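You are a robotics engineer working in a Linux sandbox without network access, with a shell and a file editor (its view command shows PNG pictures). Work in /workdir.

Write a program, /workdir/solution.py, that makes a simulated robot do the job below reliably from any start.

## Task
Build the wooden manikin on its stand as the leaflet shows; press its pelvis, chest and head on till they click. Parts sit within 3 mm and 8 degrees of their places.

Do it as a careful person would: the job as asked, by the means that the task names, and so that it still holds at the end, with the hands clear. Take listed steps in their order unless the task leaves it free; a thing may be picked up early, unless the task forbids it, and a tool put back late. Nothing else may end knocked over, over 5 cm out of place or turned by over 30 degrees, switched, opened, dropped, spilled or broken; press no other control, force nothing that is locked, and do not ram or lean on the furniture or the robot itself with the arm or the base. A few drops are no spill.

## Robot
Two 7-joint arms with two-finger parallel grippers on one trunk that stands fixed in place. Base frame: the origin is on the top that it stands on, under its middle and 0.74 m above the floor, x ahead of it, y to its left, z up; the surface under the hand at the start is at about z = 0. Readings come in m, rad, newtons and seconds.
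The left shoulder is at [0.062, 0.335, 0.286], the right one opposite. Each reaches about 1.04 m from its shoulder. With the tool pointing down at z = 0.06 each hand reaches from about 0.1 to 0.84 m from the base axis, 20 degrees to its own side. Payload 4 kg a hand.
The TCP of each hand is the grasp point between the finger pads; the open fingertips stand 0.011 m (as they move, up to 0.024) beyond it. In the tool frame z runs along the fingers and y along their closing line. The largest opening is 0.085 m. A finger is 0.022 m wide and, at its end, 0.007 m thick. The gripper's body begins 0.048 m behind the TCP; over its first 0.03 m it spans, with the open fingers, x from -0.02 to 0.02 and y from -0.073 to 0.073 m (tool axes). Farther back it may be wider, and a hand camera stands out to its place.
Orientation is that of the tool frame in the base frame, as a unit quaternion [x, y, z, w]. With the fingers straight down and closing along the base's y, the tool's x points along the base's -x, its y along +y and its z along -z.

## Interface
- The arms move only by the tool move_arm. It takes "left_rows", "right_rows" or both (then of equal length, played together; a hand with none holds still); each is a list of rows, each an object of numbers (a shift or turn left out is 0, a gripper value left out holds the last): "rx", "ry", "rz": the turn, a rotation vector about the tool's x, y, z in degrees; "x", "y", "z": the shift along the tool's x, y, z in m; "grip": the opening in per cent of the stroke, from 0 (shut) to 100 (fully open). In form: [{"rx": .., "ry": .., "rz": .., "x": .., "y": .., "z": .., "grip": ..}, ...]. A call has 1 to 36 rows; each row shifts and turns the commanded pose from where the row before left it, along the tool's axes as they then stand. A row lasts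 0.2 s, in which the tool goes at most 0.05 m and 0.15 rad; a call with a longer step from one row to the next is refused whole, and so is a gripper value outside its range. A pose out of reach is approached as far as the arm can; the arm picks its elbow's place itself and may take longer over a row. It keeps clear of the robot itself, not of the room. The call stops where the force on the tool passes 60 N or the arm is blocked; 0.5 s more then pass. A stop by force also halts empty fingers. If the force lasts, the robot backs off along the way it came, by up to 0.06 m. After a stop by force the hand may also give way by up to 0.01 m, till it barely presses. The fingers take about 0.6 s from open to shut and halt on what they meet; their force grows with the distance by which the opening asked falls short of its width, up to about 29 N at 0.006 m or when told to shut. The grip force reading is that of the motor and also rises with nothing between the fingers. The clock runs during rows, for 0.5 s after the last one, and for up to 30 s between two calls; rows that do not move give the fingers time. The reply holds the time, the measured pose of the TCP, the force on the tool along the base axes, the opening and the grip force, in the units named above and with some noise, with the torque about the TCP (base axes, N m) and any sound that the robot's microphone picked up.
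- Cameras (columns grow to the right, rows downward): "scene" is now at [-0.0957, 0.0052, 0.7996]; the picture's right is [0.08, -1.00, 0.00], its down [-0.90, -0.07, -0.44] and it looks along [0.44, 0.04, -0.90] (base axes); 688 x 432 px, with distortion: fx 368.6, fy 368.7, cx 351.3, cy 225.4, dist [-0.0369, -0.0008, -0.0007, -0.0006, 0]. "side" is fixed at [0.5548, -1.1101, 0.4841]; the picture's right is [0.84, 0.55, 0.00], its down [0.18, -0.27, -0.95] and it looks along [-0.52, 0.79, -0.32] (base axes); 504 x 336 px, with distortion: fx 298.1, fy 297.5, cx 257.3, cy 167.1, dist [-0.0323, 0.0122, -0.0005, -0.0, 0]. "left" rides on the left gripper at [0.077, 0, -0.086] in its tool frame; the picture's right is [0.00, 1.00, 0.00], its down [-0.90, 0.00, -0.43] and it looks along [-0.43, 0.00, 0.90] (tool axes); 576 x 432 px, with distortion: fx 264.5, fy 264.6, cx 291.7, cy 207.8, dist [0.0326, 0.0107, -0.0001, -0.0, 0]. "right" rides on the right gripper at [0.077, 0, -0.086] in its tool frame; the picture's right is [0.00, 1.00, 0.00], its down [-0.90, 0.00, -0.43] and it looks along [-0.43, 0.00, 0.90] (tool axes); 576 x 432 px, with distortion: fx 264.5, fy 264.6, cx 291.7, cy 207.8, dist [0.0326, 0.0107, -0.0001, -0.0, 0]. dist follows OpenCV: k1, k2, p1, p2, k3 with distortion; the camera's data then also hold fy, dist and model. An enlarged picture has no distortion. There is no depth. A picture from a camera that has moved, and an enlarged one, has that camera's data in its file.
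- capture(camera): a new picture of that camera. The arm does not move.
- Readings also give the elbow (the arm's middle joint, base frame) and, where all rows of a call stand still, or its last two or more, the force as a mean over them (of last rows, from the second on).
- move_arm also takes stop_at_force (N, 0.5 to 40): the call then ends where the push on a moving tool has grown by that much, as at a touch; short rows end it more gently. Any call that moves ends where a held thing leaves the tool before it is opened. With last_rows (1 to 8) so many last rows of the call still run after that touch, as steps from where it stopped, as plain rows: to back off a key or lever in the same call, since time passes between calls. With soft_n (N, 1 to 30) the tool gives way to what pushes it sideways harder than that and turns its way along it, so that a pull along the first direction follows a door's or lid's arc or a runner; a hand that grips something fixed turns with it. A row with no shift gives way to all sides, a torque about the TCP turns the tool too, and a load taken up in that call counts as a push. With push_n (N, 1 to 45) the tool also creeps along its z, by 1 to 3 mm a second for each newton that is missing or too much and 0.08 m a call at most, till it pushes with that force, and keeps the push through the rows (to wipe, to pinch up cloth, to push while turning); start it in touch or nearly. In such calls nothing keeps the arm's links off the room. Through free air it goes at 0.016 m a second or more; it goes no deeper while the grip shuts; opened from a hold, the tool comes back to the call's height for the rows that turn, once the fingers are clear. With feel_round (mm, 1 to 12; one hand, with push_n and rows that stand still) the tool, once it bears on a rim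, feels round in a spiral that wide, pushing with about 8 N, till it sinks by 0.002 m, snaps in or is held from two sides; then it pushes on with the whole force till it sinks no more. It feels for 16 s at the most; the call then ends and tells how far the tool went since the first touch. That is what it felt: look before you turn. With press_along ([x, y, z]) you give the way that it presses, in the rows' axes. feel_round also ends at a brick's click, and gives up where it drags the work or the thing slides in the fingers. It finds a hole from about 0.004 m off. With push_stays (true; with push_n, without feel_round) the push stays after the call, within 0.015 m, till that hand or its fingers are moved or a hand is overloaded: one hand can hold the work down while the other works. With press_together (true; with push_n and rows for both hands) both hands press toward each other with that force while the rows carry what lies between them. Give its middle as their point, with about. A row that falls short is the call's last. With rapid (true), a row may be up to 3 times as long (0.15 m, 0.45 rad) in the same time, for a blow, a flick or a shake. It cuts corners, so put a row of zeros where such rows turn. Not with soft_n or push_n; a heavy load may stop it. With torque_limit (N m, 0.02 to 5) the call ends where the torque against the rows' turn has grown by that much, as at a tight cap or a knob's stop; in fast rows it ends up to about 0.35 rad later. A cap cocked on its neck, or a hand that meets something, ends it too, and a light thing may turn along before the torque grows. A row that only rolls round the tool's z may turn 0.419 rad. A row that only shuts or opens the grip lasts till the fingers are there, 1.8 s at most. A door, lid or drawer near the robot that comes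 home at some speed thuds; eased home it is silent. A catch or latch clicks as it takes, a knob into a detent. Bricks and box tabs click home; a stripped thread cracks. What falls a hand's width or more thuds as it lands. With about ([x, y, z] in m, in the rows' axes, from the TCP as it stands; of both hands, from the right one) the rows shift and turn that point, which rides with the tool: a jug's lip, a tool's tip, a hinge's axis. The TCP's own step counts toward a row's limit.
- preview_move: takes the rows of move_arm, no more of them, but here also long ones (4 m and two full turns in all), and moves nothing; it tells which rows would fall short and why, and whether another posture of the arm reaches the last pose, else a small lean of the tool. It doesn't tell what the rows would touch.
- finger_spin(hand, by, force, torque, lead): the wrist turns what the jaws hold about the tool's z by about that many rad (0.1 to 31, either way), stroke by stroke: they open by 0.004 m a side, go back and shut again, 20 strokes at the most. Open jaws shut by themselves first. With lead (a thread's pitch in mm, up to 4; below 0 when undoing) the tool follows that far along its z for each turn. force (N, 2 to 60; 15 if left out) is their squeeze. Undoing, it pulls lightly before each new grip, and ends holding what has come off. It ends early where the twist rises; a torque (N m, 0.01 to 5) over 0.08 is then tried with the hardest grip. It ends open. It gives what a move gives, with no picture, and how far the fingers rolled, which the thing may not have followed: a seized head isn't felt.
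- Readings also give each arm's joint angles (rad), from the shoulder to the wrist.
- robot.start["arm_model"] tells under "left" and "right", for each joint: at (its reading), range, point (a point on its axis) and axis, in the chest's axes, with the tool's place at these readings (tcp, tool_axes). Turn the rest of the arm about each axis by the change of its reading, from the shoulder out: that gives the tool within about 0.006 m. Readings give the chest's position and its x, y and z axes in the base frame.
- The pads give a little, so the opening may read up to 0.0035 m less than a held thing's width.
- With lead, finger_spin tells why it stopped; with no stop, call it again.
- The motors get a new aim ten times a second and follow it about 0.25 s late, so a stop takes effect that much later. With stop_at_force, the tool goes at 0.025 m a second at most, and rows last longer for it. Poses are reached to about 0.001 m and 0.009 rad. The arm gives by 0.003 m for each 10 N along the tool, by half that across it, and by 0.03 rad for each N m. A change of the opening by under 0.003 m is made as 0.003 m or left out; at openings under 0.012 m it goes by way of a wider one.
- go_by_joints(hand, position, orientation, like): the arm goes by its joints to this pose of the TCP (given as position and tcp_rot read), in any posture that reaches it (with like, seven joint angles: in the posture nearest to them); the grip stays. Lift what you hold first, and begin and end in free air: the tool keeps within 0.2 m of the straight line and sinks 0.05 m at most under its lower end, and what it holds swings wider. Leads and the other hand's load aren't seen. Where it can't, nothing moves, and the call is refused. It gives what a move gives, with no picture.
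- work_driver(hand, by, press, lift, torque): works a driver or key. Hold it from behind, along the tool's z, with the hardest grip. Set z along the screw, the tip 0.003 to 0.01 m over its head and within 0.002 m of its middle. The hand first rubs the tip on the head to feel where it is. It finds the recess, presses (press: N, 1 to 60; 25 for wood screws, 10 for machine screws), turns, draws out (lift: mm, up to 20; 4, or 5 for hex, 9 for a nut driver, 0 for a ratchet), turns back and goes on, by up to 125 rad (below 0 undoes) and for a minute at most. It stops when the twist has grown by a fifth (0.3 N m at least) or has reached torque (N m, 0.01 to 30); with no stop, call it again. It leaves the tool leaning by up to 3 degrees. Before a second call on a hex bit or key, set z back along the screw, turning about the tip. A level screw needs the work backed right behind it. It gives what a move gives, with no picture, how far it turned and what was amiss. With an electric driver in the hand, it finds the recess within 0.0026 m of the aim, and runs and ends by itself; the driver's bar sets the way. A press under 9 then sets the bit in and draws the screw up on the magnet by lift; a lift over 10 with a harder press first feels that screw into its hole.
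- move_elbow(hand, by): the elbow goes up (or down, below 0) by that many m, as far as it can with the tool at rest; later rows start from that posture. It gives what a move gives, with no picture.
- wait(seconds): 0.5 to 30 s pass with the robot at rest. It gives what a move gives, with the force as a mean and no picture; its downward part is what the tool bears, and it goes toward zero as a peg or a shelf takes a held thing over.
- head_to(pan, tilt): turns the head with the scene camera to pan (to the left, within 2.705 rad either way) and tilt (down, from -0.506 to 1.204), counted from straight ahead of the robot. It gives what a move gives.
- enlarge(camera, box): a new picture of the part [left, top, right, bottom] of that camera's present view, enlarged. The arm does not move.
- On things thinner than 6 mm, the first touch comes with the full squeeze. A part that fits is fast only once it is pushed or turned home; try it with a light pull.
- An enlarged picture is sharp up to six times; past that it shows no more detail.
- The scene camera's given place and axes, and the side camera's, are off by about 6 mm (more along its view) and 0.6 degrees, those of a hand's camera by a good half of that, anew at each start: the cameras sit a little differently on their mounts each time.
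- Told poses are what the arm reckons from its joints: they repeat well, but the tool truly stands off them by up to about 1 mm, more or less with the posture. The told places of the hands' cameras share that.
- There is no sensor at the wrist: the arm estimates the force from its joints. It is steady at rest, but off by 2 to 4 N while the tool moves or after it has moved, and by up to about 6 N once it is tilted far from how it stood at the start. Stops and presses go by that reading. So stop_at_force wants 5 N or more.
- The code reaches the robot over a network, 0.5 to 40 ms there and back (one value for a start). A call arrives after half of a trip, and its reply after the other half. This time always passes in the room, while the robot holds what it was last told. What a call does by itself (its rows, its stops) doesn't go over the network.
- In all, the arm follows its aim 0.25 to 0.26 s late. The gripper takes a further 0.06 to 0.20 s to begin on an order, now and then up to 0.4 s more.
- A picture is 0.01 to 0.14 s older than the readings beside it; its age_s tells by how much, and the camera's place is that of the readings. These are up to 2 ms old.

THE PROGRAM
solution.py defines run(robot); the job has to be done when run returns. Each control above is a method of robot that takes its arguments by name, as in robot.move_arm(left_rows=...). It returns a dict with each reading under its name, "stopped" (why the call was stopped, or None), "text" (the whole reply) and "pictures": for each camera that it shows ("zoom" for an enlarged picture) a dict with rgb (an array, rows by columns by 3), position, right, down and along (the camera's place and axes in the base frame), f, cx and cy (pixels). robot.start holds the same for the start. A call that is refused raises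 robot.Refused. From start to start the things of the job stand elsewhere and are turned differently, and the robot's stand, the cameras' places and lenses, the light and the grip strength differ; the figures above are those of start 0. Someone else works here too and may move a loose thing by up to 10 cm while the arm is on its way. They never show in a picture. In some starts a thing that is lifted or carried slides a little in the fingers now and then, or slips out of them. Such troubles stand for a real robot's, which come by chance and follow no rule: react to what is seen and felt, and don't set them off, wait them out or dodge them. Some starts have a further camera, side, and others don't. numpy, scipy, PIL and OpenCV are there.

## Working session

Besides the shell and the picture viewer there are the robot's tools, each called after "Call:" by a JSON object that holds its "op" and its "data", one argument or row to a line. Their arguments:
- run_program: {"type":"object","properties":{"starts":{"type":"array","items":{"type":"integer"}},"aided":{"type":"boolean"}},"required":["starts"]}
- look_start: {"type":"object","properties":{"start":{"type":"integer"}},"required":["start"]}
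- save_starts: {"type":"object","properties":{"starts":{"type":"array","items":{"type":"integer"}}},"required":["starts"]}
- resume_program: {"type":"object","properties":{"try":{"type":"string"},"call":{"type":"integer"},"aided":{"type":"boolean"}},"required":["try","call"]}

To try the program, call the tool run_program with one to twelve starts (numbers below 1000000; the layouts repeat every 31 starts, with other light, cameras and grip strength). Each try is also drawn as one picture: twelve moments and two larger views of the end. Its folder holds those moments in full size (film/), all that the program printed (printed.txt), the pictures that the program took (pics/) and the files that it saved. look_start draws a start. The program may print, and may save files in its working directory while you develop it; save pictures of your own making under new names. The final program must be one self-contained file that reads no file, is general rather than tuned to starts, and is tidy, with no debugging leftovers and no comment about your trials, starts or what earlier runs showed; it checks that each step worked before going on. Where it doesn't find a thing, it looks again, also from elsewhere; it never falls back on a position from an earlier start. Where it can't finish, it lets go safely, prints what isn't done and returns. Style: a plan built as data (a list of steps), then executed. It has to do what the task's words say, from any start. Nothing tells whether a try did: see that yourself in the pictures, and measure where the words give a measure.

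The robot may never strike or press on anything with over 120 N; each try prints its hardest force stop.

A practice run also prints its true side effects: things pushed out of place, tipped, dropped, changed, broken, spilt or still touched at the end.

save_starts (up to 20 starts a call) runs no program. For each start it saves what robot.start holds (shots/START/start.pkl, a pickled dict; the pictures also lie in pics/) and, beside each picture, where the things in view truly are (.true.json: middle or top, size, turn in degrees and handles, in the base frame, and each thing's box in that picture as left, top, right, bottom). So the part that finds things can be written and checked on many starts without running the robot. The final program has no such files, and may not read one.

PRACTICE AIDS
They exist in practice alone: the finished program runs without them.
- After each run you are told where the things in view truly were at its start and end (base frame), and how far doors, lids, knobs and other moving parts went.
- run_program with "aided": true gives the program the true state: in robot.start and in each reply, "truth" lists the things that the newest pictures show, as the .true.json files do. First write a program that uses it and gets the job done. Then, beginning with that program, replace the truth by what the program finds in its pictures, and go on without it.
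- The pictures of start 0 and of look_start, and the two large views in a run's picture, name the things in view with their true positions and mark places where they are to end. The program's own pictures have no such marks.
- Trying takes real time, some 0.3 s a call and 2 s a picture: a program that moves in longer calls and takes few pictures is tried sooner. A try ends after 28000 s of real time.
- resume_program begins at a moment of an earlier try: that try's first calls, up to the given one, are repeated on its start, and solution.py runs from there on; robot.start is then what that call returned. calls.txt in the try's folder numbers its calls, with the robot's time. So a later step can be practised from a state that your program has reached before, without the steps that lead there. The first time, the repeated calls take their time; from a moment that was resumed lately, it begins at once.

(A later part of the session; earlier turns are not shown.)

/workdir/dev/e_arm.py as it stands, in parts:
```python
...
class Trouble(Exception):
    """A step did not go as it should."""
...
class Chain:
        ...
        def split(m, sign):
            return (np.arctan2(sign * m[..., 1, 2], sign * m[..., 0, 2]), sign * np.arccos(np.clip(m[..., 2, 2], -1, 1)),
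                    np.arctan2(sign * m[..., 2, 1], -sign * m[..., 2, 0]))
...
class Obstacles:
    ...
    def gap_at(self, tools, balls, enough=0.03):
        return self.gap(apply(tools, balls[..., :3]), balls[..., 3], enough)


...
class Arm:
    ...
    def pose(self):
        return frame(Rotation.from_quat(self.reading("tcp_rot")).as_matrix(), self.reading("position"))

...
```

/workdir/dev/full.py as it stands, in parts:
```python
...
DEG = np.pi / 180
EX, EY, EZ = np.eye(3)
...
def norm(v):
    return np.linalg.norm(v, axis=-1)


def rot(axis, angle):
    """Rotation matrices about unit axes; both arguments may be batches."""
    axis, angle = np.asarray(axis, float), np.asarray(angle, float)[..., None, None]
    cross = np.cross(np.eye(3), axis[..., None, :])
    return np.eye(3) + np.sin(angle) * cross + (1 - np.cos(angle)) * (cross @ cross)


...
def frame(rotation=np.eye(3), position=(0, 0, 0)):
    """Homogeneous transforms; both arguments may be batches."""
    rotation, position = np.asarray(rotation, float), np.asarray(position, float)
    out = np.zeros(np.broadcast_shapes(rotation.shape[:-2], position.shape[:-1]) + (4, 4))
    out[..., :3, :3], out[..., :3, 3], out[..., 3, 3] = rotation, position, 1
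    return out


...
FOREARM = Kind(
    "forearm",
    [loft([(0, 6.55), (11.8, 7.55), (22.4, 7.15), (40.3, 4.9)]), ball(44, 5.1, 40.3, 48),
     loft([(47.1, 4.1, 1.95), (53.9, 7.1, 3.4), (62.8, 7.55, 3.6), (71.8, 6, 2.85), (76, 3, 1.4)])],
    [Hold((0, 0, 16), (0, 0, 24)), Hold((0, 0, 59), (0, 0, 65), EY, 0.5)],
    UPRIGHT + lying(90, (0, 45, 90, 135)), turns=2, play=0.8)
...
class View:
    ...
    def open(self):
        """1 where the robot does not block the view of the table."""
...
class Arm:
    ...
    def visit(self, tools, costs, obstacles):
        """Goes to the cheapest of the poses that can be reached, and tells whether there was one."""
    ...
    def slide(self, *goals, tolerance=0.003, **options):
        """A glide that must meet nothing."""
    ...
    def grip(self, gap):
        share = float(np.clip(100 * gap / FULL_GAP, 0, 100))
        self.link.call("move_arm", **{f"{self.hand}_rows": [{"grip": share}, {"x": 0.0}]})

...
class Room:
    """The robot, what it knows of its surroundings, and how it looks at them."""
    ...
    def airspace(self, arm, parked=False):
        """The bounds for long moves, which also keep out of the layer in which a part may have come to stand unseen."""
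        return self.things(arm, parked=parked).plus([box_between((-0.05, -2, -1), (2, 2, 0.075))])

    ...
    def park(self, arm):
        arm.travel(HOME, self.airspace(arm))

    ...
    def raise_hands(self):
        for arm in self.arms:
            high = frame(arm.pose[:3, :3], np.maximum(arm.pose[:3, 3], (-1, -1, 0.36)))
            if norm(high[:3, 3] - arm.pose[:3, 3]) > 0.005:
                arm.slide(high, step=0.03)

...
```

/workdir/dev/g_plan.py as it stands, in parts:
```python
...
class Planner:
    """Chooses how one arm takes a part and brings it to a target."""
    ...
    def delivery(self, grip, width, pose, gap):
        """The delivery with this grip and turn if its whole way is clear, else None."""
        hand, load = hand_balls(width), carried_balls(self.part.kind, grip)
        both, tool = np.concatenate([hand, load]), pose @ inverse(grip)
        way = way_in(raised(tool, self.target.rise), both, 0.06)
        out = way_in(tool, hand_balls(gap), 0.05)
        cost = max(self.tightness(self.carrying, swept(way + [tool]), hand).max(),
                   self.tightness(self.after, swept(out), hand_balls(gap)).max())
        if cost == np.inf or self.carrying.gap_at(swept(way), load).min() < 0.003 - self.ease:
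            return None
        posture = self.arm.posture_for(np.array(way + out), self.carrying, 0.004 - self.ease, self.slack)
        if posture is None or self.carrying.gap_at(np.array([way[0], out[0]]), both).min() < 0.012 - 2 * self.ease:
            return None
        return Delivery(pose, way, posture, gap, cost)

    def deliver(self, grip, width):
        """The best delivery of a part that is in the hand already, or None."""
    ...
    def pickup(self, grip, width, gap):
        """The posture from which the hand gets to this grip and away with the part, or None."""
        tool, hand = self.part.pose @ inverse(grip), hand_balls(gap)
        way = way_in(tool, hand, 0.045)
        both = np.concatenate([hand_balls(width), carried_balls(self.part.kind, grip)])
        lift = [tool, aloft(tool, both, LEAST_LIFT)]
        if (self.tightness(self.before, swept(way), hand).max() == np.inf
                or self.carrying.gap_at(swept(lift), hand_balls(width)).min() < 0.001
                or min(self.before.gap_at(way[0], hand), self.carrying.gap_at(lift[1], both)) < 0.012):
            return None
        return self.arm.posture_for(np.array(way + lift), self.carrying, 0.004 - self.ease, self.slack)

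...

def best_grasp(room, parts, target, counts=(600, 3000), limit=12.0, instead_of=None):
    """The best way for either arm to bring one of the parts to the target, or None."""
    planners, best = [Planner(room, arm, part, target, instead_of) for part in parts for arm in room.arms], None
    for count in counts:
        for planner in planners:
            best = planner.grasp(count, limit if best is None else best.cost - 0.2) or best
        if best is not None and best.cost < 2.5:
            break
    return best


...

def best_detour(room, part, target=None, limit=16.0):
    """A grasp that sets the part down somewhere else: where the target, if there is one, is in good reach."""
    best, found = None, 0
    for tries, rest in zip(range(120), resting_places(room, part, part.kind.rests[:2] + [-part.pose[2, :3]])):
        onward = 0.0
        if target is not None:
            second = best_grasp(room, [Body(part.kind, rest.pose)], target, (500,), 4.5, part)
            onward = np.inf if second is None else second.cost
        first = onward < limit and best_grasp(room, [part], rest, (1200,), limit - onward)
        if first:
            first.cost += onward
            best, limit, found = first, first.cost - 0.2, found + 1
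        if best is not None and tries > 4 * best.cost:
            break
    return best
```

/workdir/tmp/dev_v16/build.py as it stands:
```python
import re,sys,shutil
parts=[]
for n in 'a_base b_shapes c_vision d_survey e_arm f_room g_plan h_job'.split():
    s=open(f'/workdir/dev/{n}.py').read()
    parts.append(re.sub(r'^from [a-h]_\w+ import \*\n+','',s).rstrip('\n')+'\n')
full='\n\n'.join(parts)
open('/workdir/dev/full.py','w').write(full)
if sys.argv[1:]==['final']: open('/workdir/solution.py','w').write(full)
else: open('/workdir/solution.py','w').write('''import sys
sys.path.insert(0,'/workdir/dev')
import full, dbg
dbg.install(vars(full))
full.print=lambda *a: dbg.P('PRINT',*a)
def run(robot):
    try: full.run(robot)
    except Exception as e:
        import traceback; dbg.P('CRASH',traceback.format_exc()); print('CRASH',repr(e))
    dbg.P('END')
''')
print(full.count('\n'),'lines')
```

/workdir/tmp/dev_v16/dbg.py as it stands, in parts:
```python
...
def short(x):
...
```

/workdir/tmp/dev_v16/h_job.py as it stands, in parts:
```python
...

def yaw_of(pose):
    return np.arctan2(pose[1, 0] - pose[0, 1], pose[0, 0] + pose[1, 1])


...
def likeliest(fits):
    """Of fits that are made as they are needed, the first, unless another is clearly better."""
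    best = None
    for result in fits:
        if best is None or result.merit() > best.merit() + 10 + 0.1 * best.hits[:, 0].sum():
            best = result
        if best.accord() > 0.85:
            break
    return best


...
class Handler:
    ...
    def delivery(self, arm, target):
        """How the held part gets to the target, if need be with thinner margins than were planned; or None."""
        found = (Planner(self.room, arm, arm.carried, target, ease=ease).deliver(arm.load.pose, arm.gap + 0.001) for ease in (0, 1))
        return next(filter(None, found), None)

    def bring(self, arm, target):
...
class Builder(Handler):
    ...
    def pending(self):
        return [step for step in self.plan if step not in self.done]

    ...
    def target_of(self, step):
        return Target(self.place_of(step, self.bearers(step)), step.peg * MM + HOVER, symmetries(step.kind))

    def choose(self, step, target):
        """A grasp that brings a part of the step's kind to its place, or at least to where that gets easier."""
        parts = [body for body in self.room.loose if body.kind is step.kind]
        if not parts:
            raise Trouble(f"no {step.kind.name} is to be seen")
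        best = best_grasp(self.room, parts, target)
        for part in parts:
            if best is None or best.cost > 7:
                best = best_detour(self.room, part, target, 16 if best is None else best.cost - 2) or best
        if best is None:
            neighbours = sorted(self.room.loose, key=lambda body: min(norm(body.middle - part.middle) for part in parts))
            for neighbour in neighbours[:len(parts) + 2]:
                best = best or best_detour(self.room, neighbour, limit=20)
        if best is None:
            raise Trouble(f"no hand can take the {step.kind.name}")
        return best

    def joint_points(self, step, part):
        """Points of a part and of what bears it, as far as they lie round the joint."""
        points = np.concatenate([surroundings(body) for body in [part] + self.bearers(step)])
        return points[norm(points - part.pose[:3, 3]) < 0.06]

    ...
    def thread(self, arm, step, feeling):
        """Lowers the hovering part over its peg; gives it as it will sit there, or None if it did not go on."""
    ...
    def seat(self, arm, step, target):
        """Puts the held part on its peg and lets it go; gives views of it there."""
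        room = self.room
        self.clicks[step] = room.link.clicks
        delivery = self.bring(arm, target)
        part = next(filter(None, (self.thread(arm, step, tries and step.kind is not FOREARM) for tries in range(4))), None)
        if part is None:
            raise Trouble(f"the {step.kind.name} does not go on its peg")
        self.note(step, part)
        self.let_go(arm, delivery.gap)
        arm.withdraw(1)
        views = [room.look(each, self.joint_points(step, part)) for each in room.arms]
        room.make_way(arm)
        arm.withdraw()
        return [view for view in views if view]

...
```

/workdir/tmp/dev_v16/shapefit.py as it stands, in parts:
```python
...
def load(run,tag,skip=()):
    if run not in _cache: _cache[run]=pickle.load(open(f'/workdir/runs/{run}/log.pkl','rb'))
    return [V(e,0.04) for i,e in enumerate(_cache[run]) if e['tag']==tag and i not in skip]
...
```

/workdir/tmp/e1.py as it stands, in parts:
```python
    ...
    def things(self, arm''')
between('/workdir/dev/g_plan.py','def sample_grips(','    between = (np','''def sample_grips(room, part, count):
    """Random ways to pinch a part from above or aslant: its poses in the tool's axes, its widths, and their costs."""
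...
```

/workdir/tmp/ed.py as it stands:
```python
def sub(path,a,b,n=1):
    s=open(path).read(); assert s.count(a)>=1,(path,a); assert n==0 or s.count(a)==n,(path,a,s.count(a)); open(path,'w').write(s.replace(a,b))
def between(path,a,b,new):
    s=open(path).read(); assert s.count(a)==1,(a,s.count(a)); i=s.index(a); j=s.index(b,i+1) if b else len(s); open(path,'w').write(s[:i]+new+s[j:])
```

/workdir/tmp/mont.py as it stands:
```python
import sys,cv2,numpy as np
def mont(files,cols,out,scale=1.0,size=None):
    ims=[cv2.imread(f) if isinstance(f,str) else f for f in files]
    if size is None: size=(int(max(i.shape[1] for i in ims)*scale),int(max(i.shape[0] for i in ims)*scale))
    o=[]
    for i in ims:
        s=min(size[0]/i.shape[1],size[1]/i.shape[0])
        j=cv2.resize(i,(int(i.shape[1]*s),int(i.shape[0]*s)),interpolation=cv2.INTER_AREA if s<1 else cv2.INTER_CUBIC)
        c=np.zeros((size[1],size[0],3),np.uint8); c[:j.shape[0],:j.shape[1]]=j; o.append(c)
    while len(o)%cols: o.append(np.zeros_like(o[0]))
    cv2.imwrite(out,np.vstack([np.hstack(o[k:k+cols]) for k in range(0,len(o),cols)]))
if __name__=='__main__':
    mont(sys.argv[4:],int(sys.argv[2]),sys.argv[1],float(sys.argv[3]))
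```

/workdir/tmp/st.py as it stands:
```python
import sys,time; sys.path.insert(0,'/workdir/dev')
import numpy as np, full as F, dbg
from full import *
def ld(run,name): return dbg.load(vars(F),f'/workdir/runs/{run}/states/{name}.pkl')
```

```bash
cd /workdir && cat > tmp/e2.py <<'EOF'
from ed import *
G='/workdir/dev/g_plan.py'; H='/workdir/dev/h_job.py'
sub(G,"self.carrying.gap_at(lift[1], both)) < 0.012):","self.carrying.gap_at(lift[1], both)) < 0.012 - 4 * self.ease):")
sub(G,"< 0.012 - 2 * self.ease:","< 0.012 - 4 * self.ease:")
sub(G,"limit=12.0, instead_of=None):","limit=12.0, instead_of=None, ease=0):")
sub(G,"Planner(room, arm, part, target, instead_of) for","Planner(room, arm, part, target, instead_of, ease) for")
sub(G,"target=None, limit=16.0):","target=None, limit=16.0, ease=0):")
sub(G,"best_grasp(room, [part], rest, (1200,), limit - onward)","best_grasp(room, [part], rest, (1200 + 6000 * ease,), limit - onward, ease=ease)")
sub(G,"    best, found = None, 0\n","    best = None\n")
sub(G,"best, limit, found = first, first.cost - 0.2, found + 1","best, limit = first, first.cost - 0.2")
between(H,'''        if best is None:
            neighbours =''','''    def joint_points''','''        best = best or self.last_resort(parts, target)
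        if best is None:
            raise Trouble(f"no hand can take the {step.kind.name}")
        return best

    def last_resort(self, parts, target):
        """A grasp with thinner margins, or else one that takes a neighbour out of the way; or None."""
        room = self.room
        spots = [target.pose[:3, 3]] + [part.middle for part in parts]
        distances = {body: norm((body.middle - spots)[:, :2]).min() for body in room.loose if body not in parts}
        neighbours = sorted((body for body in distances if distances[body] < 0.15), key=distances.get)
        found = chain((best_grasp(room, parts, target, (12000,), 20, ease=1) for _ in range(1)),
                      (best_detour(room, part, target, 25, ease=1) for part in parts),
                      (best_detour(room, body, None, 25, ease) for ease in (0, 1) for body in neighbours))
        return next(filter(None, found), None)

''')
sub(H,'''        found = chain((best_grasp(room, parts, target, (12000,), 20, ease=1) for _ in range(1)),
                      (best_detour(room, part, target, 25, ease=1) for part in parts),
                      (best_detour(room, body, None, 25, ease) for ease in (0, 1) for body in neighbours))
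        return next(filter(None, found), None)
''','''        return (best_grasp(room, parts, target, (12000,), 20, ease=1)
                or first_of(best_detour(room, part, target, 25, ease=1) for part in parts)
                or first_of(best_detour(room, body, None, 25, ease) for ease in (0, 1) for body in neighbours))
''')
sub(H,'''        found = (Planner(self.room, arm, arm.carried, target, ease=ease).deliver(arm.load.pose, arm.gap + 0.001) for ease in (0, 1))
        return next(filter(None, found), None)
''','''        return first_of(Planner(self.room, arm, arm.carried, target, ease=ease).deliver(arm.load.pose, arm.gap + 0.001) for ease in (0, 1))
''')
sub(H,"part = next(filter(None, (self.thread(arm, step, tries and step.kind is not FOREARM) for tries in range(4))), None)","part = first_of(self.thread(arm, step, tries and step.kind is not FOREARM) for tries in range(4))")
sub(H,'''def yaw_of(pose):''','''def first_of(results):
    """Of results that are worked out as they are needed, the first that is not None."""
    return next(filter(None, results), None)


def yaw_of(pose):''')
EOF
cd tmp && python e2.py && cd .. && python dev/build.py && cd tmp && cat > q5.py <<'EOF'
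from st import *
b=ld('016_start11','s986'); room=b.room
step=b.pending()[0]; target=b.target_of(step)
parts=[p for p in room.loose if p.kind is step.kind]; print(step,[p.middle for p in parts])
for i in range(4):
    t=time.time(); g=b.last_resort(parts,target); print('last',dbg.short(g),time.time()-t)
EOF
python q5.py
```

```text
2182 lines
put on the right upper arm [array([ 0.15, -0.34,  0.02])]
last G(left upper arm@[ 146.14 -343.26   16.23] w16.6 gap21.6 cost6.0 z[-0.   -0.83 -0.56] rise8) 9.568305015563965
last G(right upper arm@[ 146.14 -343.26   16.23] w17.5 gap22.5 cost6.4 z[-0.06 -0.9  -0.44] rise8) 9.097304105758667
last G(right upper arm@[ 146.14 -343.26   16.23] w17.5 gap22.5 cost6.3 z[ 0.   -0.83 -0.56] rise8) 9.878883838653564
last G(right upper arm@[ 146.14 -343.26   16.23] w17.5 gap22.5 cost6.4 z[-0.07 -0.91 -0.42] rise8) 12.54011583328247
```

```bash
cd /workdir && grep -n "forearm\|PRINT\|reopen\|review\|inspect" runs/016_start9/log.txt | tail -60 | cut -c1-260
```

```text
363:  619 c777     fit105 fit_load forearm d[-0.4  0.7  0.3] r[0.8 0.2 0.1] 98-1/101 a0.94 
364:  619 c777   seat left put on the left forearm 
367:  621 c780      fit106 fit_load forearm d[-0.2  0.1  0.2] r[ 0.  -0.  -0.2] 83-2/90 a0.92 
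368:  621 c781    thread left put on the left forearm 
369:  621 c781     sight left put on the left forearm
370:  624 c785      fit107 measure forearm d[ 1.4 -0.1  0.1] r[0.3 0.  0.1] 82-0/97,43-0/49 a0.96 | upper arm d[ 0.2 -0.7  0.1] r[-0.6  0.1  0.2] 142-0/151,24-0/25 a0.97 doubt 0.379
371:  628 c790      fit108 measure forearm d[ 1.4 -0.4 -0.1] r[ 0.1 -0.2 -0.1] 94-0/107,64-0/89,43-0/50 a0.97 | upper arm d[ 0.  -0.6 -0.2] r[-0.2 -0.  -0.1] 143-0/151,170-5/180,25-0/25 a0.97 doubt 0.130
375:  631 c797     fit109 measure forearm d[-0.3  0.  -0.1] r[ 0.  -0.1 -0.1] 37-1/44,69-0/90 a0.94 | upper arm d[-0.   0.1 -0.2] r[0.2 0.  0.1] 21-0/21,139-1/143 a0.96 doubt 0.463
378:  633 c801     fit110 measure forearm d[-0.3 -0.  -0. ] r[ 0.   0.1 -0.7] 41-0/46,60-1/85 a0.94 | upper arm d[ 0.   0.1 -0.3] r[0.6 0.  0. ] 19-0/19,118-0/121 a0.96 doubt 0.525
380:  633 c802    note put on the left forearm forearm@[250.04  44.91 282.02]
382:  637 c810   check_seat put on the left forearm 
383:  638 c810    fit111 locate forearm d[ 0.  -0.1 -0.4] r[ 0.7  0.4 -4.4] 36-6/42,173-0/179 a0.95 | upper arm d[-0.4 -0.6 -0.2] r[ 0.3 -0.1 -0.2] 63-1/64,136-0/141 a0.97 doubt 0.270
384:  638 c810  put put on the right forearm
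385:  638 c810   choose put on the right forearm 
386:  638 c810   pick G(left forearm@[296.04 -56.05  54.16] w14.7 gap19.7 cost0.5 z[ 0.01  0.   -1.  ] rise17)
387:  641 c817    fit112 pick forearm d[-0.8  0.5  0.2] r[ 0.3 -0.3 -0.4] 125-1/128,132-2/140 a0.97 
390:  643 c823     fit113 fit_load forearm d[-0.2  1.3  0.7] r[ 2.   0.2 -0.5] 69-0/88 a0.93 
391:  643 c823   seat left put on the right forearm 
394:  646 c827      fit114 fit_load forearm d[0.  0.1 0.4] r[ 0.1 -0.1 -1.1] 56-0/87 a0.91 
395:  646 c828    thread left put on the right forearm 
396:  646 c828     sight left put on the right forearm
397:  655 c833      fit115 measure forearm d[ 0.5 -0.6  0.3] r[ 0.5 -0.3 -0.1] 42-0/43,28-0/49 a0.93 | upper arm d[-0.1 -0.5  0.3] r[-0.1  0.3  0.3] 129-2/177,167-5/175 a0.96 doubt 0.228
401:  660 c842     fit116 measure forearm d[ 0.  -0.1  0. ] r[ 0.1 -0.  -0.3] 23-0/49,27-0/33 a0.90 | upper arm d[ 0.1 -0.1  0.2] r[ 0.   0.1 -0.1] 159-1/161,112-2/159 a0.97 doubt 0.203
404:  662 c846     fit117 measure forearm d[ 0.  -0.1  0.1] r[ 0.   0.1 -0.3] 20-0/49,15-0/24 a0.87 | upper arm d[ 0.1 -0.2 -0. ] r[-0.5 -0.1  0.2] 151-4/155,108-1/145 a0.96 doubt 0.223
406:  662 c847    note put on the right forearm forearm@[249.25 235.38 282.75]
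408:  666 c855   check_seat put on the right forearm 
409:  666 c855    fit118 locate forearm d[-0.1 -0.1 -0.4] r[-0.4 -0.7 -7. ] 75-0/75,141-0/154 a0.97 | upper arm d[ 0.1 -0.5  0.3] r[-0.7  0.3  0.4] 164-1/166,105-1/142 a0.97 doubt 0.136
410:  666 c855  inspect
411:  666 c855   review
424:  669 c859    fit131 locate forearm d[0. 0. 0.] r[0. 0. 0.] 0-0/100 a0.50 | upper arm d[-0.1  0.  -0. ] r[-0. -0. -0.] 2-0/22 a0.57 doubt 1.803
425:  669 c859    fit132 locate forearm d[ 0.  -0.4  0.6] r[0.5 0.1 0.1] 176-2/178 a0.96 | upper arm d[0.2 0.1 0.4] r[-0.  -0.  -0.5] 49-3/52 a0.86 doubt 1.133
427:  672 c863    fit134 locate forearm d[0.7 0.  0.2] r[-0.1  1.  -1. ] 0-0/111,80-2/227 a0.91 | upper arm d[ 0.1  0.2 -0.2] r[ 0.1 -0.   0.3] 2-0/23,9-0/173 a0.74 doubt 1.535
428:  672 c863   check_seat put on the left forearm 
429:  672 c863    fit135 locate forearm d[0. 0. 0.] r[0. 0. 0.]  a0.50 | upper arm d[0. 0. 0.] r[0. 0. 0.]  a0.50 doubt 1.881
430:  676 c868    fit136 locate forearm d[0.1 0.8 1. ] r[-0.8  0.2  2. ] 162-0/197 a0.97 | upper arm d[0.1 0.1 0.5] r[-0.1  0.  -0.1] 43-0/43 a0.89 doubt 0.971
431:  676 c868   check_seat put on the right forearm 
432:  676 c868    fit137 locate forearm d[0. 0. 0.] r[0. 0. 0.]  a0.50 | upper arm d[0. 0. 0.] r[0. 0. 0.]  a0.50 doubt 1.877
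433:  677 c871    fit138 locate forearm d[-0.1  0.3  0.5] r[-0.2 -0.1 -1. ] 127-1/133 a0.95 | upper arm d[-0.   0.   0.2] r[ 0.1 -0.  -0. ] 29-0/29 a0.85 doubt 1.131
434:  681 c876    fit139 locate forearm d[ 0.1  0.2 -0.2] r[-0.1 -0.  -1.1] 127-0/132,136-0/214 a0.98 | upper arm d[ 0.1  0.  -0.2] r[-0.2  0.  -0.2] 29-0/29,23-0/68 a0.91 doubt 0.142
435:  681 c876    reopen put on the right forearm
437:  681 c876  PRINT Trouble at 'look the figure over': a part has left its place.
440:  681 c876   review
453:  686 c880    fit152 locate forearm d[-0.1 -0.   0.5] r[ 0.   0.1 -1.9] 30-1/69 a0.84 | upper arm d[ 0.  -0.1  0.5] r[-0.1 -0.   0.1] 21-4/33 a0.73 doubt 1.326
454:  686 c880    fit153 locate forearm d[-0.3 -0.4  0.6] r[ 0.6 -0.9 -6.1] 112-0/139 a0.95 | upper arm d[0.  0.2 0.5] r[-0.1 -0.  -0.2] 45-0/78 a0.89 doubt 1.245
455:  686 c880    note put on the right forearm forearm@[249.16 235.53 282.73]
458:  707 c909  put put on the right forearm
459:  707 c909   check_seat put on the right forearm 
460:  707 c909    fit154 locate forearm d[0. 0. 0.] r[0. 0. 0.]  a0.50 | upper arm d[0. 0. 0.] r[0. 0. 0.]  a0.50 doubt 1.886
461:  709 c911    fit155 locate forearm d[0.3 0.6 0.2] r[-0.8  0.5  0.7] 129-0/129 a0.96 | upper arm d[-0.   0.1  0.2] r[0.1 0.  0. ] 29-0/29 a0.85 doubt 1.033
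462:  709 c911  inspect
463:  709 c911   review
476:  711 c913    fit168 locate forearm d[-0.2 -0.3  0. ] r[ 0.4  0.2 -5. ] 73-2/75 a0.91 | upper arm d[-0.3  0.1  0.6] r[-0.  -0.  -0.1] 34-3/38 a0.82 doubt 1.217
477:  711 c913    fit169 locate forearm d[-0.2 -0.3 -0.1] r[ 0.5 -0.2 -0.8] 137-3/162 a0.94 | upper arm d[0.2 0.6 0.3] r[-0.4 -0.  -0. ] 56-1/96 a0.90 doubt 1.291
478:  711 c913   check_seat put on the left forearm 
479:  711 c913    fit170 locate forearm d[0. 0. 0.] r[0. 0. 0.]  a0.50 | upper arm d[0. 0. 0.] r[0. 0. 0.]  a0.50 doubt 1.876
480:  712 c915    fit171 locate forearm d[ 0.4  0.1 -0.3] r[ 0.2  0.  -1.4] 179-1/199 a0.96 | upper arm d[ 0.3  0.2 -0.1] r[ 0.  -0.   0.2] 20-1/21 a0.79 doubt 1.056
481:  712 c915   check_seat put on the right forearm 
482:  712 c915    fit172 locate forearm d[0. 0. 0.] r[0. 0. 0.]  a0.50 | upper arm d[0. 0. 0.] r[0. 0. 0.]  a0.50 doubt 1.886
483:  714 c917    fit173 locate forearm d[-0.1  0.1 -1.4] r[-0.  -0.1  0.1] 30-0/30 a0.86 | upper arm d[ 0.2  0.3 -0.5] r[-0.2 -0.  -0.2] 13-0/13 a0.76 doubt 1.151
484:  716 c918  PRINT The manikin is built.
```

```bash
cd /workdir && for r in runs/01[4-6]_*; do echo == $r; grep -A12 "note put on the .* forearm" $r/log.txt | grep "locate forearm" | head -40 | awk 'NR==1||1' | cut -c1-130 | grep -v "a0.50 |" | head -0; python - <<EOF
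import re
L=open('$r/log.txt').read().split('\n')
for i,l in enumerate(L):
    if 'let_go' in l and 'note put on' in L[i-1] and 'forearm' in L[i-1]:
        pk=[m for m in L[:i] if 'pick G' in m][-1]
        nx=[m for m in L[i:i+6] if 'locate forearm' in m][:1]
        hl=[m for m in L[i-12:i] if 'height_left' in m][-1:]
        print(L[i-1].split('put on the')[1][:14],re.search(r'G\(.*',pk).group(0)[2:7],re.search(r'w\d.*',pk).group(0), hl and hl[0].split()[3],nx and re.search(r'r\[.*?\]',nx[0]).group(0))
EOF
done; ls runs/016_start9; cat runs/016_start9/printed.txt | tail -30
```

```text
== runs/014_start1
== runs/014_start2
== runs/014_start3
== runs/014_start4
== runs/015_start2
== runs/015_start3
== runs/015_start4
== runs/015_start5
== runs/015_start6
== runs/015_start7
== runs/016_start10
 left forearm  left  w14.9 gap19.9 cost0.5 z[-0.18  0.43 -0.89] rise17) 3.7 r[ 0.5 -0.2 -1.4]
 right forearm left  w14.9 gap19.9 cost0.6 z[-0.21  0.28 -0.94] rise17) 1.6 r[-0.5 -0.2 -4.1]
== runs/016_start11
== runs/016_start12
 left forearm  left  w15.0 gap20.0 cost0.5 z[-0.35  0.16 -0.92] rise17) 2.2 r[ 0.5 -0.1 -1.6]
 right forearm left  w14.9 gap19.9 cost0.6 z[-0.33  0.49 -0.81] rise17) 1.6 r[0.1 0.8 0.5]
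== runs/016_start6
 left forearm  left  w14.6 gap19.6 cost0.5 z[-0.03 -0.12 -0.99] rise17) 2.8 r[ 0.4  0.  -1.3]
 right forearm left  w15.0 gap20.0 cost0.5 z[-0.1   0.19 -0.98] rise17) 1.7 r[-0.4  0.3  1.4]
== runs/016_start8
 left forearm  left  w14.9 gap19.9 cost0.5 z[-0.43  0.39 -0.81] rise17) 2.9 r[0.3 0.1 0.6]
 right forearm left  w15.0 gap29.0 cost0.6 z[-0.24  0.45 -0.86] rise17) 1.9 r[-0.1 -0.1  0.5]
== runs/016_start9
 left forearm  left  w14.9 gap19.9 cost0.5 z[-0.09 -0.18 -0.98] rise17) 2.5 r[ 0.7  0.4 -4.4]
 right forearm left  w14.7 gap19.7 cost0.5 z[ 0.01  0.   -1.  ] rise17) 2.7 r[-0.4 -0.7 -7. ]
calls.txt
film
film.png
fits
log.txt
pics
printed.txt
solution.py
states
sv1.pkl
sv2.pkl
```

```bash
cd /workdir && python tmp/mont.py tmp/m.png 1 1 runs/016_start9/fits/{112,115,117,118}.jpg; sed -n 384,409p runs/016_start9/log.txt | cut -c1-250
```

```text
  638 c810  put put on the right forearm
  638 c810   choose put on the right forearm 
  638 c810   pick G(left forearm@[296.04 -56.05  54.16] w14.7 gap19.7 cost0.5 z[ 0.01  0.   -1.  ] rise17)
  641 c817    fit112 pick forearm d[-0.8  0.5  0.2] r[ 0.3 -0.3 -0.4] 125-1/128,132-2/140 a0.97 
  642 c819      > move_arm left {'stop_at_force': 8} None [] pos [296.2 -54.3  54.6] F [ 0.3 -0.6  0.2]
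  643 c822    check_load left
  643 c823     fit113 fit_load forearm d[-0.2  1.3  0.7] r[ 2.   0.2 -0.5] 69-0/88 a0.93 
  643 c823   seat left put on the right forearm 
  643 c823    bring left 
  645 c826     check_load left
  646 c827      fit114 fit_load forearm d[0.  0.1 0.4] r[ 0.1 -0.1 -1.1] 56-0/87 a0.91 
  646 c828    thread left put on the right forearm 
  646 c828     sight left put on the right forearm
  655 c833      fit115 measure forearm d[ 0.5 -0.6  0.3] r[ 0.5 -0.3 -0.1] 42-0/43,28-0/49 a0.93 | upper arm d[-0.1 -0.5  0.3] r[-0.1  0.3  0.3] 129-2/177,167-5/175 a0.96 doubt 0.228
  655 c833     settle left  0.0008
  658 c839     settled in 1 miss [0.1  0.03 0.4 ] rot [0.06 0.05 0.01] exact [250.48 237.85 295.75]
  659 c840       > move_arm left {'stop_at_force': 6} None [] pos [250.7 236.1 291.1] F [ 0.5 -0.4  0.1]
  660 c842     fit116 measure forearm d[ 0.  -0.1  0. ] r[ 0.1 -0.  -0.3] 23-0/49,27-0/33 a0.90 | upper arm d[ 0.1 -0.1  0.2] r[ 0.   0.1 -0.1] 159-1/161,112-2/159 a0.97 doubt 0.203
  660 c843     height_left 6.7 exact [250.47 237.57 290.95]
  661 c844       > move_arm left {'stop_at_force': 6} None [] pos [250.8 235.4 286.5] F [-0.2  0.7 -1.2]
  662 c846     fit117 measure forearm d[ 0.  -0.1  0.1] r[ 0.   0.1 -0.3] 20-0/49,15-0/24 a0.87 | upper arm d[ 0.1 -0.2 -0. ] r[-0.5 -0.1  0.2] 151-4/155,108-1/145 a0.96 doubt 0.223
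  662 c847     height_left 2.7 exact [250.47 237.03 286.38]
  662 c847    note put on the right forearm forearm@[249.25 235.38 282.75]
  662 c847    let_go left 0.0294
  666 c855   check_seat put on the right forearm 
  666 c855    fit118 locate forearm d[-0.1 -0.1 -0.4] r[-0.4 -0.7 -7. ] 75-0/75,141-0/154 a0.97 | upper arm d[ 0.1 -0.5  0.3] r[-0.7  0.3  0.4] 164-1/166,105-1/142 a0.97 doubt 0.136
```

View /workdir/tmp/m.png

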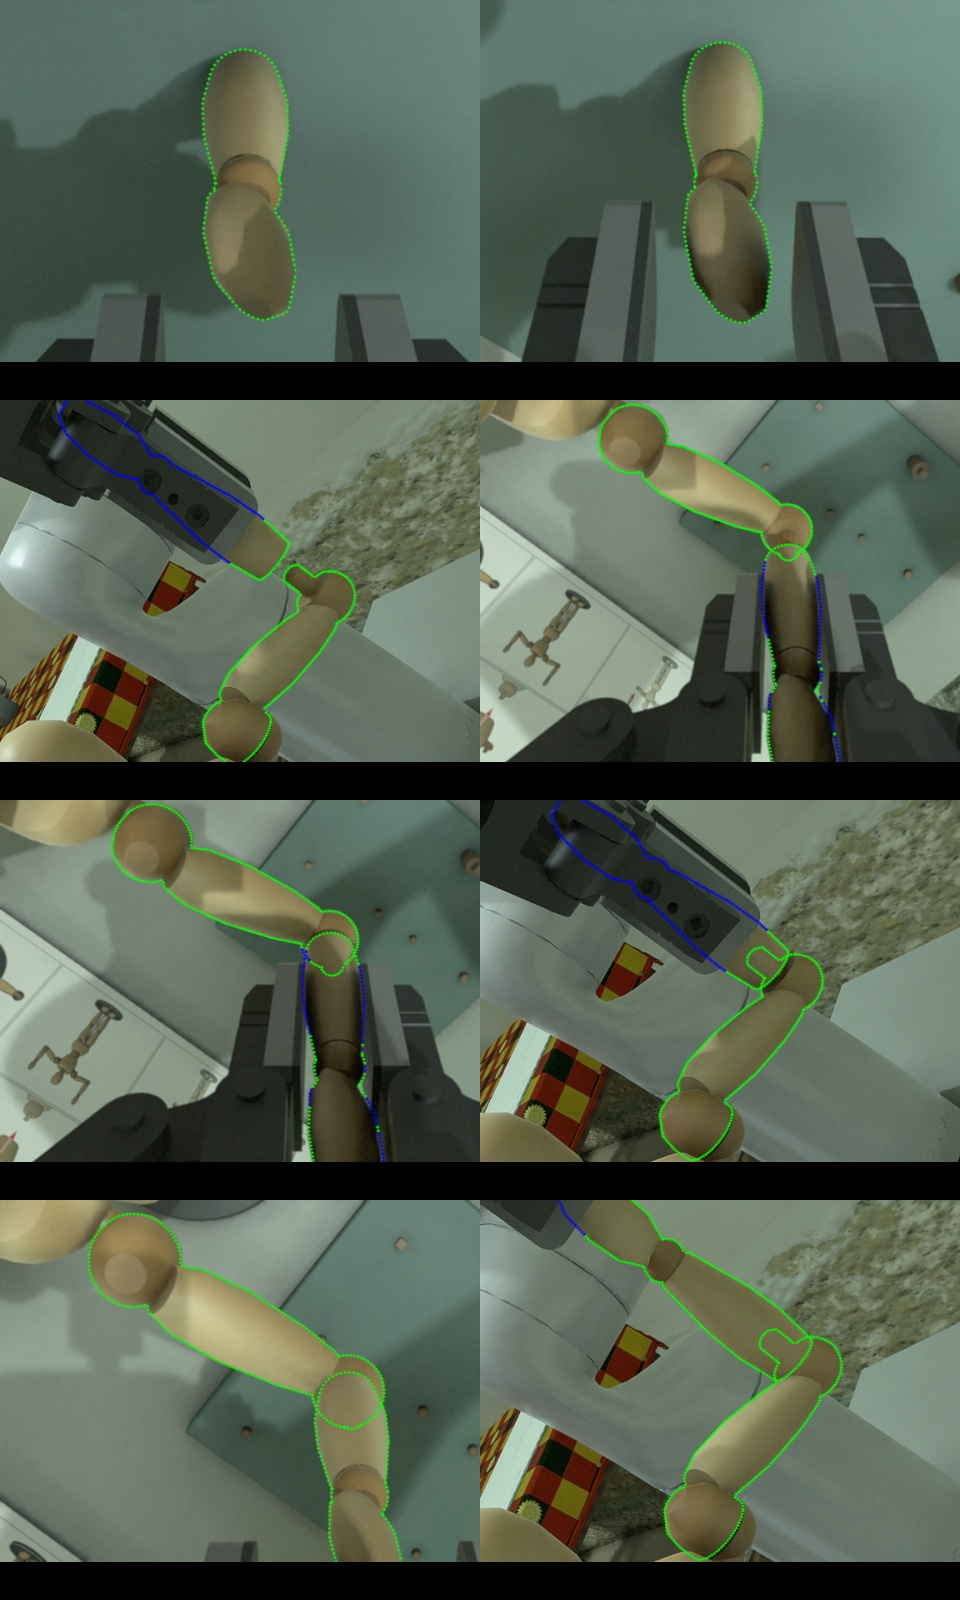

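```bash
cd /workdir && ls shots | head -30; python - <<'EOF'
import json
d=json.load(open('shots/9/pics/000_scene.true.json'))
for t in (d if isinstance(d,list) else d.get('things',d)): print(t)
EOF
cat dev/x0.py; cat solution.py | head -5
```

```text
0
1
10
11
12
13
14
15
2
3
4
5
6
7
8
9
{'name': 'manikin foot', 'centre': [0.403, 0.086, 0.016], 'size': [0.018, 0.04, 0.032], 'yaw': -158.0, 'tilt': 0, 'foot_top_z': [0.0, 0.032], 'box': [361, 173, 374, 183]}
{'name': 'manikin shin', 'centre': [0.364, 0.308, 0.05], 'size': [0.02, 0.02, 0.071], 'yaw': -26.0, 'tilt': 0, 'foot_top_z': [0.014, 0.085], 'box': [280, 159, 290, 177]}
{'name': 'manikin thigh', 'centre': [0.136, 0.011, 0.036], 'size': [0.024, 0.024, 0.071], 'yaw': 82.0, 'tilt': 0, 'foot_top_z': [0.0, 0.071], 'box': [372, 265, 382, 279]}
{'name': 'manikin foot', 'centre': [0.259, -0.19, 0.016], 'size': [0.018, 0.04, 0.032], 'yaw': -38.0, 'tilt': 0, 'foot_top_z': [0.0, 0.032], 'box': [455, 239, 468, 254]}
{'name': 'manikin shin', 'centre': [0.149, 0.081, 0.036], 'size': [0.02, 0.02, 0.071], 'yaw': 149.0, 'tilt': 0, 'foot_top_z': [0.0, 0.071], 'box': [344, 254, 353, 267]}
{'name': 'manikin thigh', 'centre': [0.247, 0.011, 0.05], 'size': [0.024, 0.024, 0.071], 'yaw': 85.0, 'tilt': 0, 'foot_top_z': [0.014, 0.085], 'box': [381, 220, 390, 236]}
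{'name': 'manikin waist', 'centre': [0.376, 0.469, 0.009], 'size': [0.029, 0.029, 0.018], 'yaw': 130.0, 'tilt': 0, 'foot_top_z': [0.0, 0.018], 'box': [230, 156, 241, 167]}
{'name': 'manikin upper arm', 'centre': [0.282, 0.254, 0.022], 'size': [0.072, 0.018, 0.027], 'yaw': -87.0, 'tilt': 12, 'foot_top_z': [0.001, 0.042], 'box': [284, 197, 310, 207]}
{'name': 'manikin forearm', 'centre': [0.297, -0.056, 0.052], 'size': [0.015, 0.015, 0.076], 'yaw': -90.0, 'tilt': 0, 'foot_top_z': [0.014, 0.09], 'box': [410, 208, 420, 224]}
{'name': 'manikin upper arm', 'centre': [0.153, 0.206, 0.008], 'size': [0.072, 0.018, 0.027], 'yaw': 118.0, 'tilt': 12, 'foot_top_z': [-0.013, 0.028], 'box': [286, 246, 316, 257]}
{'name': 'manikin forearm', 'centre': [0.296, -0.126, 0.052], 'size': [0.015, 0.015, 0.076], 'yaw': -90.0, 'tilt': 0, 'foot_top_z': [0.014, 0.09], 'box': [436, 214, 449, 230]}
{'name': 'manikin pelvis', 'centre': [0.243, 0.397, 0.027], 'size': [0.058, 0.032, 0.063], 'yaw': -119.0, 'tilt': 99, 'foot_top_z': [0.005, 0.049], 'box': [232, 188, 256, 212]}
{'name': 'manikin chest', 'centre': [0.152, -0.122, 0.017], 'size': [0.094, 0.034, 0.071], 'yaw': 26.0, 'tilt': 84, 'foot_top_z': [-0.007, 0.04], 'box': [414, 261, 445, 298]}
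{'name': 'manikin head', 'centre': [0.39, 0.194, 0.014], 'size': [0.03, 0.03, 0.044], 'yaw': -32.0, 'tilt': 80, 'foot_top_z': [-0.005, 0.033], 'box': [322, 167, 336, 181]}
{'name': 'peg board', 'centre': [0.299, -0.053, 0.021], 'size': [0.2, 0.18, 0.042], 'yaw': -90.0, 'tilt': 0, 'foot_top_z': [0.0, 0.042], 'box': [367, 184, 453, 263]}
{'name': 'manikin stand', 'centre': [0.25, 0.14, 0.086], 'size': [0.11, 0.11, 0.172], 'yaw': -90.0, 'tilt': 0, 'foot_top_z': [0.0, 0.172], 'box': [315, 191, 357, 244]}
import numpy as np, time, os, pickle
from scipy.spatial.transform import Rotation as Rot
np.set_printoptions(precision=4,suppress=True,linewidth=200)
def T(R=None,p=None):
    M=np.eye(4)
    if R is not None: M[:3,:3]=R
    if p is not None: M[:3,3]=p
    return M
def inv(M): return T(M[:3,:3].T,-M[:3,:3].T@M[:3,3])
def pose(r,h): return T(Rot.from_quat(r[h+'_tcp_rot']).as_matrix(),r[h+'_position'])
def toolR(yaw,tx=0,ty=0):
    return (Rot.from_euler('z',yaw,degrees=True)*Rot.from_euler('y',180,degrees=True)*Rot.from_rotvec(np.radians([tx,ty,0]))).as_matrix()
def rows(A,B,step=0.045,rot=0.14):
    d=B[:3,3]-A[:3,3]; rv=Rot.from_matrix(A[:3,:3].T@B[:3,:3]).as_rotvec()
    n=max(1,int(np.ceil(max(np.linalg.norm(d)/step,np.linalg.norm(rv)/rot))))
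    out=[];R=A[:3,:3]
    for i in range(n):
        s=R.T@d/n; w=np.degrees(rv/n)
        out.append(dict(x=float(s[0]),y=float(s[1]),z=float(s[2]),rx=float(w[0]),ry=float(w[1]),rz=float(w[2])))
        R=R@Rot.from_rotvec(rv/n).as_matrix()
    return out
def err(A,B):
    return (A[:3,3]-B[:3,3])*1000, np.degrees(Rot.from_matrix(A[:3,:3]@B[:3,:3].T).as_rotvec())
def campose(p): return T(np.c_[p['right'],p['down'],p['along']],p['position'])
import sys
sys.path.insert(0,'/workdir/dev')
import full, dbg
dbg.install(vars(full))
full.print=lambda *a: dbg.P('PRINT',*a)
```

```bash
cd /workdir && cat > solution.py <<'EOF'
import sys
sys.path.insert(0,'/workdir/dev')
from full import *
def run(robot):
    room=Room(robot); arm=room.arms[1]; room.raise_hands()
    room.furniture=[]; room.unseen=[]
    room.park(room.arms[0])
    def truth():
        r=robot.capture(camera='right')
        t=[t for t in r['truth'] if 'forearm' in t['name'] and abs(t['centre'][1]+0.056)<0.02]
        return t[0] if t else dict(yaw=np.nan,centre=[0,0,0],tilt=0)
    def tool(yaw,z,xy): return frame(rot(EZ,yaw*DEG)@rot(EY,np.pi),(*xy,z))
    xy=(0.297,-0.056)
    arm.grip(0.02)
    print(arm.visit(tool(0,0.2,xy)[None],np.zeros(1),room.airspace(arm)))
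    arm.slide(tool(0,0.13,xy)); t=truth(); xy=t['centre'][:2]; print(t)
    rng=np.random.default_rng(1)
    for rel in (0,5,10,15,20,25,30,35,40,45,50,55,60,70,80,90,0,-10,-20,-30,-40,-50,-90):
        t0=truth(); yaw=t0['yaw']+90+rel
        p=np.array(xy)+rng.normal(0,0.0005,2)
        arm.grip(0.02)
        arm.slide(tool(yaw,0.13,p),tool(yaw,0.053,p)); t1=truth()
        arm.grip(0); g=arm.gap; t2=truth()
        arm.slide(tool(yaw,0.0555,p)); robot.wait(seconds=10); t3=truth()
        arm.grip(0.029); t4=truth()
        arm.slide(tool(yaw,0.13,p)); t5=truth()
        print(rel,'gap %.1f'%(g*1e3),[t['yaw'] for t in (t0,t1,t2,t3,t4,t5)],[t['tilt'] for t in (t2,t3,t4)],t5['centre'])
EOF
```

```text
(no output)
```

Call:
{"op": "run_program", "data": {
  "starts": [9],
  "aided": true
}}

```text
start 9: the program ran to its end; ended at 463 s after 308 calls; force stops 0; side effects: none; picture: runs/019_start9/film.png
truly, at the start (base frame, m): manikin foot middle [0.403, 0.086, 0.016], turned -158.0 degrees; manikin shin middle [0.364, 0.308, 0.05], turned -26.0 degrees; manikin thigh middle [0.136, 0.011, 0.036], turned 82.0 degrees; manikin foot middle [0.259, -0.19, 0.016], turned -38.0 degrees; manikin shin middle [0.149, 0.081, 0.036], turned 149.0 degrees; manikin thigh middle [0.247, 0.011, 0.05], turned 85.0 degrees; manikin waist middle [0.376, 0.469, 0.009], turned 130.0 degrees; manikin upper arm middle [0.282, 0.254, 0.022], turned -87.0 degrees; manikin forearm middle [0.297, -0.056, 0.052], turned -90.0 degrees; manikin upper arm middle [0.153, 0.206, 0.008], turned 118.0 degrees; manikin forearm middle [0.296, -0.126, 0.052], turned -90.0 degrees; manikin pelvis middle [0.243, 0.397, 0.027], turned -119.0 degrees; manikin chest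 middle [0.152, -0.122, 0.017], turned 26.0 degrees; manikin head middle [0.39, 0.194, 0.014], turned -32.0 degrees; peg board middle [0.299, -0.053, 0.021], turned -90.0 degrees; manikin stand middle [0.25, 0.14, 0.086], turned -90.0 degrees
truly, at the end (base frame, m): manikin foot middle [0.403, 0.086, 0.016], turned -158.0 degrees; manikin shin middle [0.364, 0.308, 0.05], turned -26.0 degrees; manikin thigh middle [0.136, 0.011, 0.036], turned 82.0 degrees; manikin foot middle [0.259, -0.19, 0.016], turned -38.0 degrees; manikin shin middle [0.149, 0.081, 0.036], turned 149.0 degrees; manikin thigh middle [0.247, 0.011, 0.05], turned 85.0 degrees; manikin waist middle [0.376, 0.469, 0.009], turned 130.0 degrees; manikin upper arm middle [0.282, 0.254, 0.022], turned -87.0 degrees; manikin forearm middle [0.297, -0.057, 0.052], turned -87.0 degrees; manikin upper arm middle [0.153, 0.206, 0.008], turned 118.0 degrees; manikin forearm middle [0.297, -0.126, 0.052], turned -90.0 degrees; manikin pelvis middle [0.243, 0.397, 0.027], turned -119.0 degrees; manikin chest middle [0.152, -0.122, 0.017], turned 26.0 degrees; manikin head middle [0.39, 0.194, 0.014], turned -32.0 degrees; peg board middle [0.299, -0.053, 0.021], turned -90.0 degrees; manikin stand middle [0.25, 0.14, 0.086], turned -90.0 degrees
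True
{'name': 'manikin forearm', 'centre': [0.297, -0.056, 0.052], 'size': [0.015, 0.015, 0.076], 'yaw': -90.0, 'tilt': 0, 'foot_top_z': [0.014, 0.09]}
0 gap 14.8 [-90.0, -90.0, -90.0, -90.0, -91.0, -91.0] [0, 0, 0] [0.297, -0.056, 0.052]
5 gap 14.8 [-91.0, -91.0, -91.0, -91.0, -94.0, -94.0] [0, 0, 0] [0.297, -0.057, 0.052]
10 gap 14.4 [-94.0, -94.0, -94.0, -94.0, -96.0, -96.0] [0, 0, 0] [0.297, -0.056, 0.052]
15 gap 14.4 [-96.0, -96.0, -96.0, -96.0, -96.0, -96.0] [0, 0, 0] [0.297, -0.056, 0.052]
20 gap 14.4 [-96.0, -96.0, -96.0, -96.0, -91.0, -91.0] [1, 1, 0] [0.297, -0.056, 0.052]
25 gap 14.8 [-91.0, -91.0, -91.0, -91.0, -88.0, -88.0] [0, 0, 0] [0.297, -0.056, 0.052]
30 gap 14.8 [-88.0, -88.0, -88.0, -88.0, -89.0, -89.0] [1, 1, 0] [0.297, -0.056, 0.052]
35 gap 14.8 [-89.0, -89.0, -88.0, -88.0, -91.0, -91.0] [1, 1, 0] [0.297, -0.056, 0.052]
40 gap 14.4 [-91.0, -91.0, -92.0, -92.0, -94.0, -94.0] [1, 1, 0] [0.297, -0.057, 0.052]
45 gap 14.4 [-94.0, -94.0, -94.0, -94.0, -94.0, -94.0] [0, 0, 0] [0.297, -0.057, 0.052]
50 gap 14.4 [-94.0, -94.0, -93.0, -93.0, -90.0, -90.0] [1, 1, 0] [0.297, -0.057, 0.052]
55 gap 14.8 [-90.0, -90.0, -90.0, -90.0, -87.0, -87.0] [1, 1, 0] [0.297, -0.057, 0.052]
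60 gap 14.8 [-87.0, -87.0, -87.0, -87.0, -87.0, -87.0] [1, 1, 0] [0.296, -0.056, 0.052]
70 gap 14.4 [-87.0, -87.0, -89.0, -89.0, -91.0, -91.0] [0, 0, 0] [0.297, -0.056, 0.052]
80 gap 14.4 [-91.0, -91.0, -91.0, -91.0, -87.0, -87.0] [1, 0, 0] [0.297, -0.056, 0.052]
90 gap 14.8 [-87.0, -87.0, -87.0, -87.0, -87.0, -87.0] [0, 1, 0] [0.298, -0.056, 0.052]
0 gap 14.8 [-87.0, -87.0, -87.0, -87.0, -87.0, -87.0] [0, 1, 0] [0.298, -0.056, 0.052]
-10 gap 14.8 [-87.0, -87.0, -87.0, -86.0, -84.0, -84.0] [0, 0, 0] [0.297, -0.056, 0.052]
-20 gap 14.4 [-84.0, -84.0, -84.0, -84.0, -87.0, -87.0] [0, 0, 0] [0.297, -0.057, 0.052]
-30 gap 14.8 [-87.0, -87.0, -87.0, -86.0, -85.0, -85.0] [1, 1, 0] [0.298, -0.056, 0.052]
-40 gap 14.4 [-85.0, -85.0, -85.0, -84.0, -83.0, -83.0] [2, 1, 0] [0.297, -0.057, 0.052]
-50 gap 14.4 [-83.0, -83.0, -84.0, -84.0, -86.0, -86.0] [1, 1, 0] [0.297, -0.057, 0.052]
-90 gap 14.8 [-86.0, -86.0, -86.0, -86.0, -87.0, -87.0] [1, 1, 0] [0.297, -0.057, 0.052]
```

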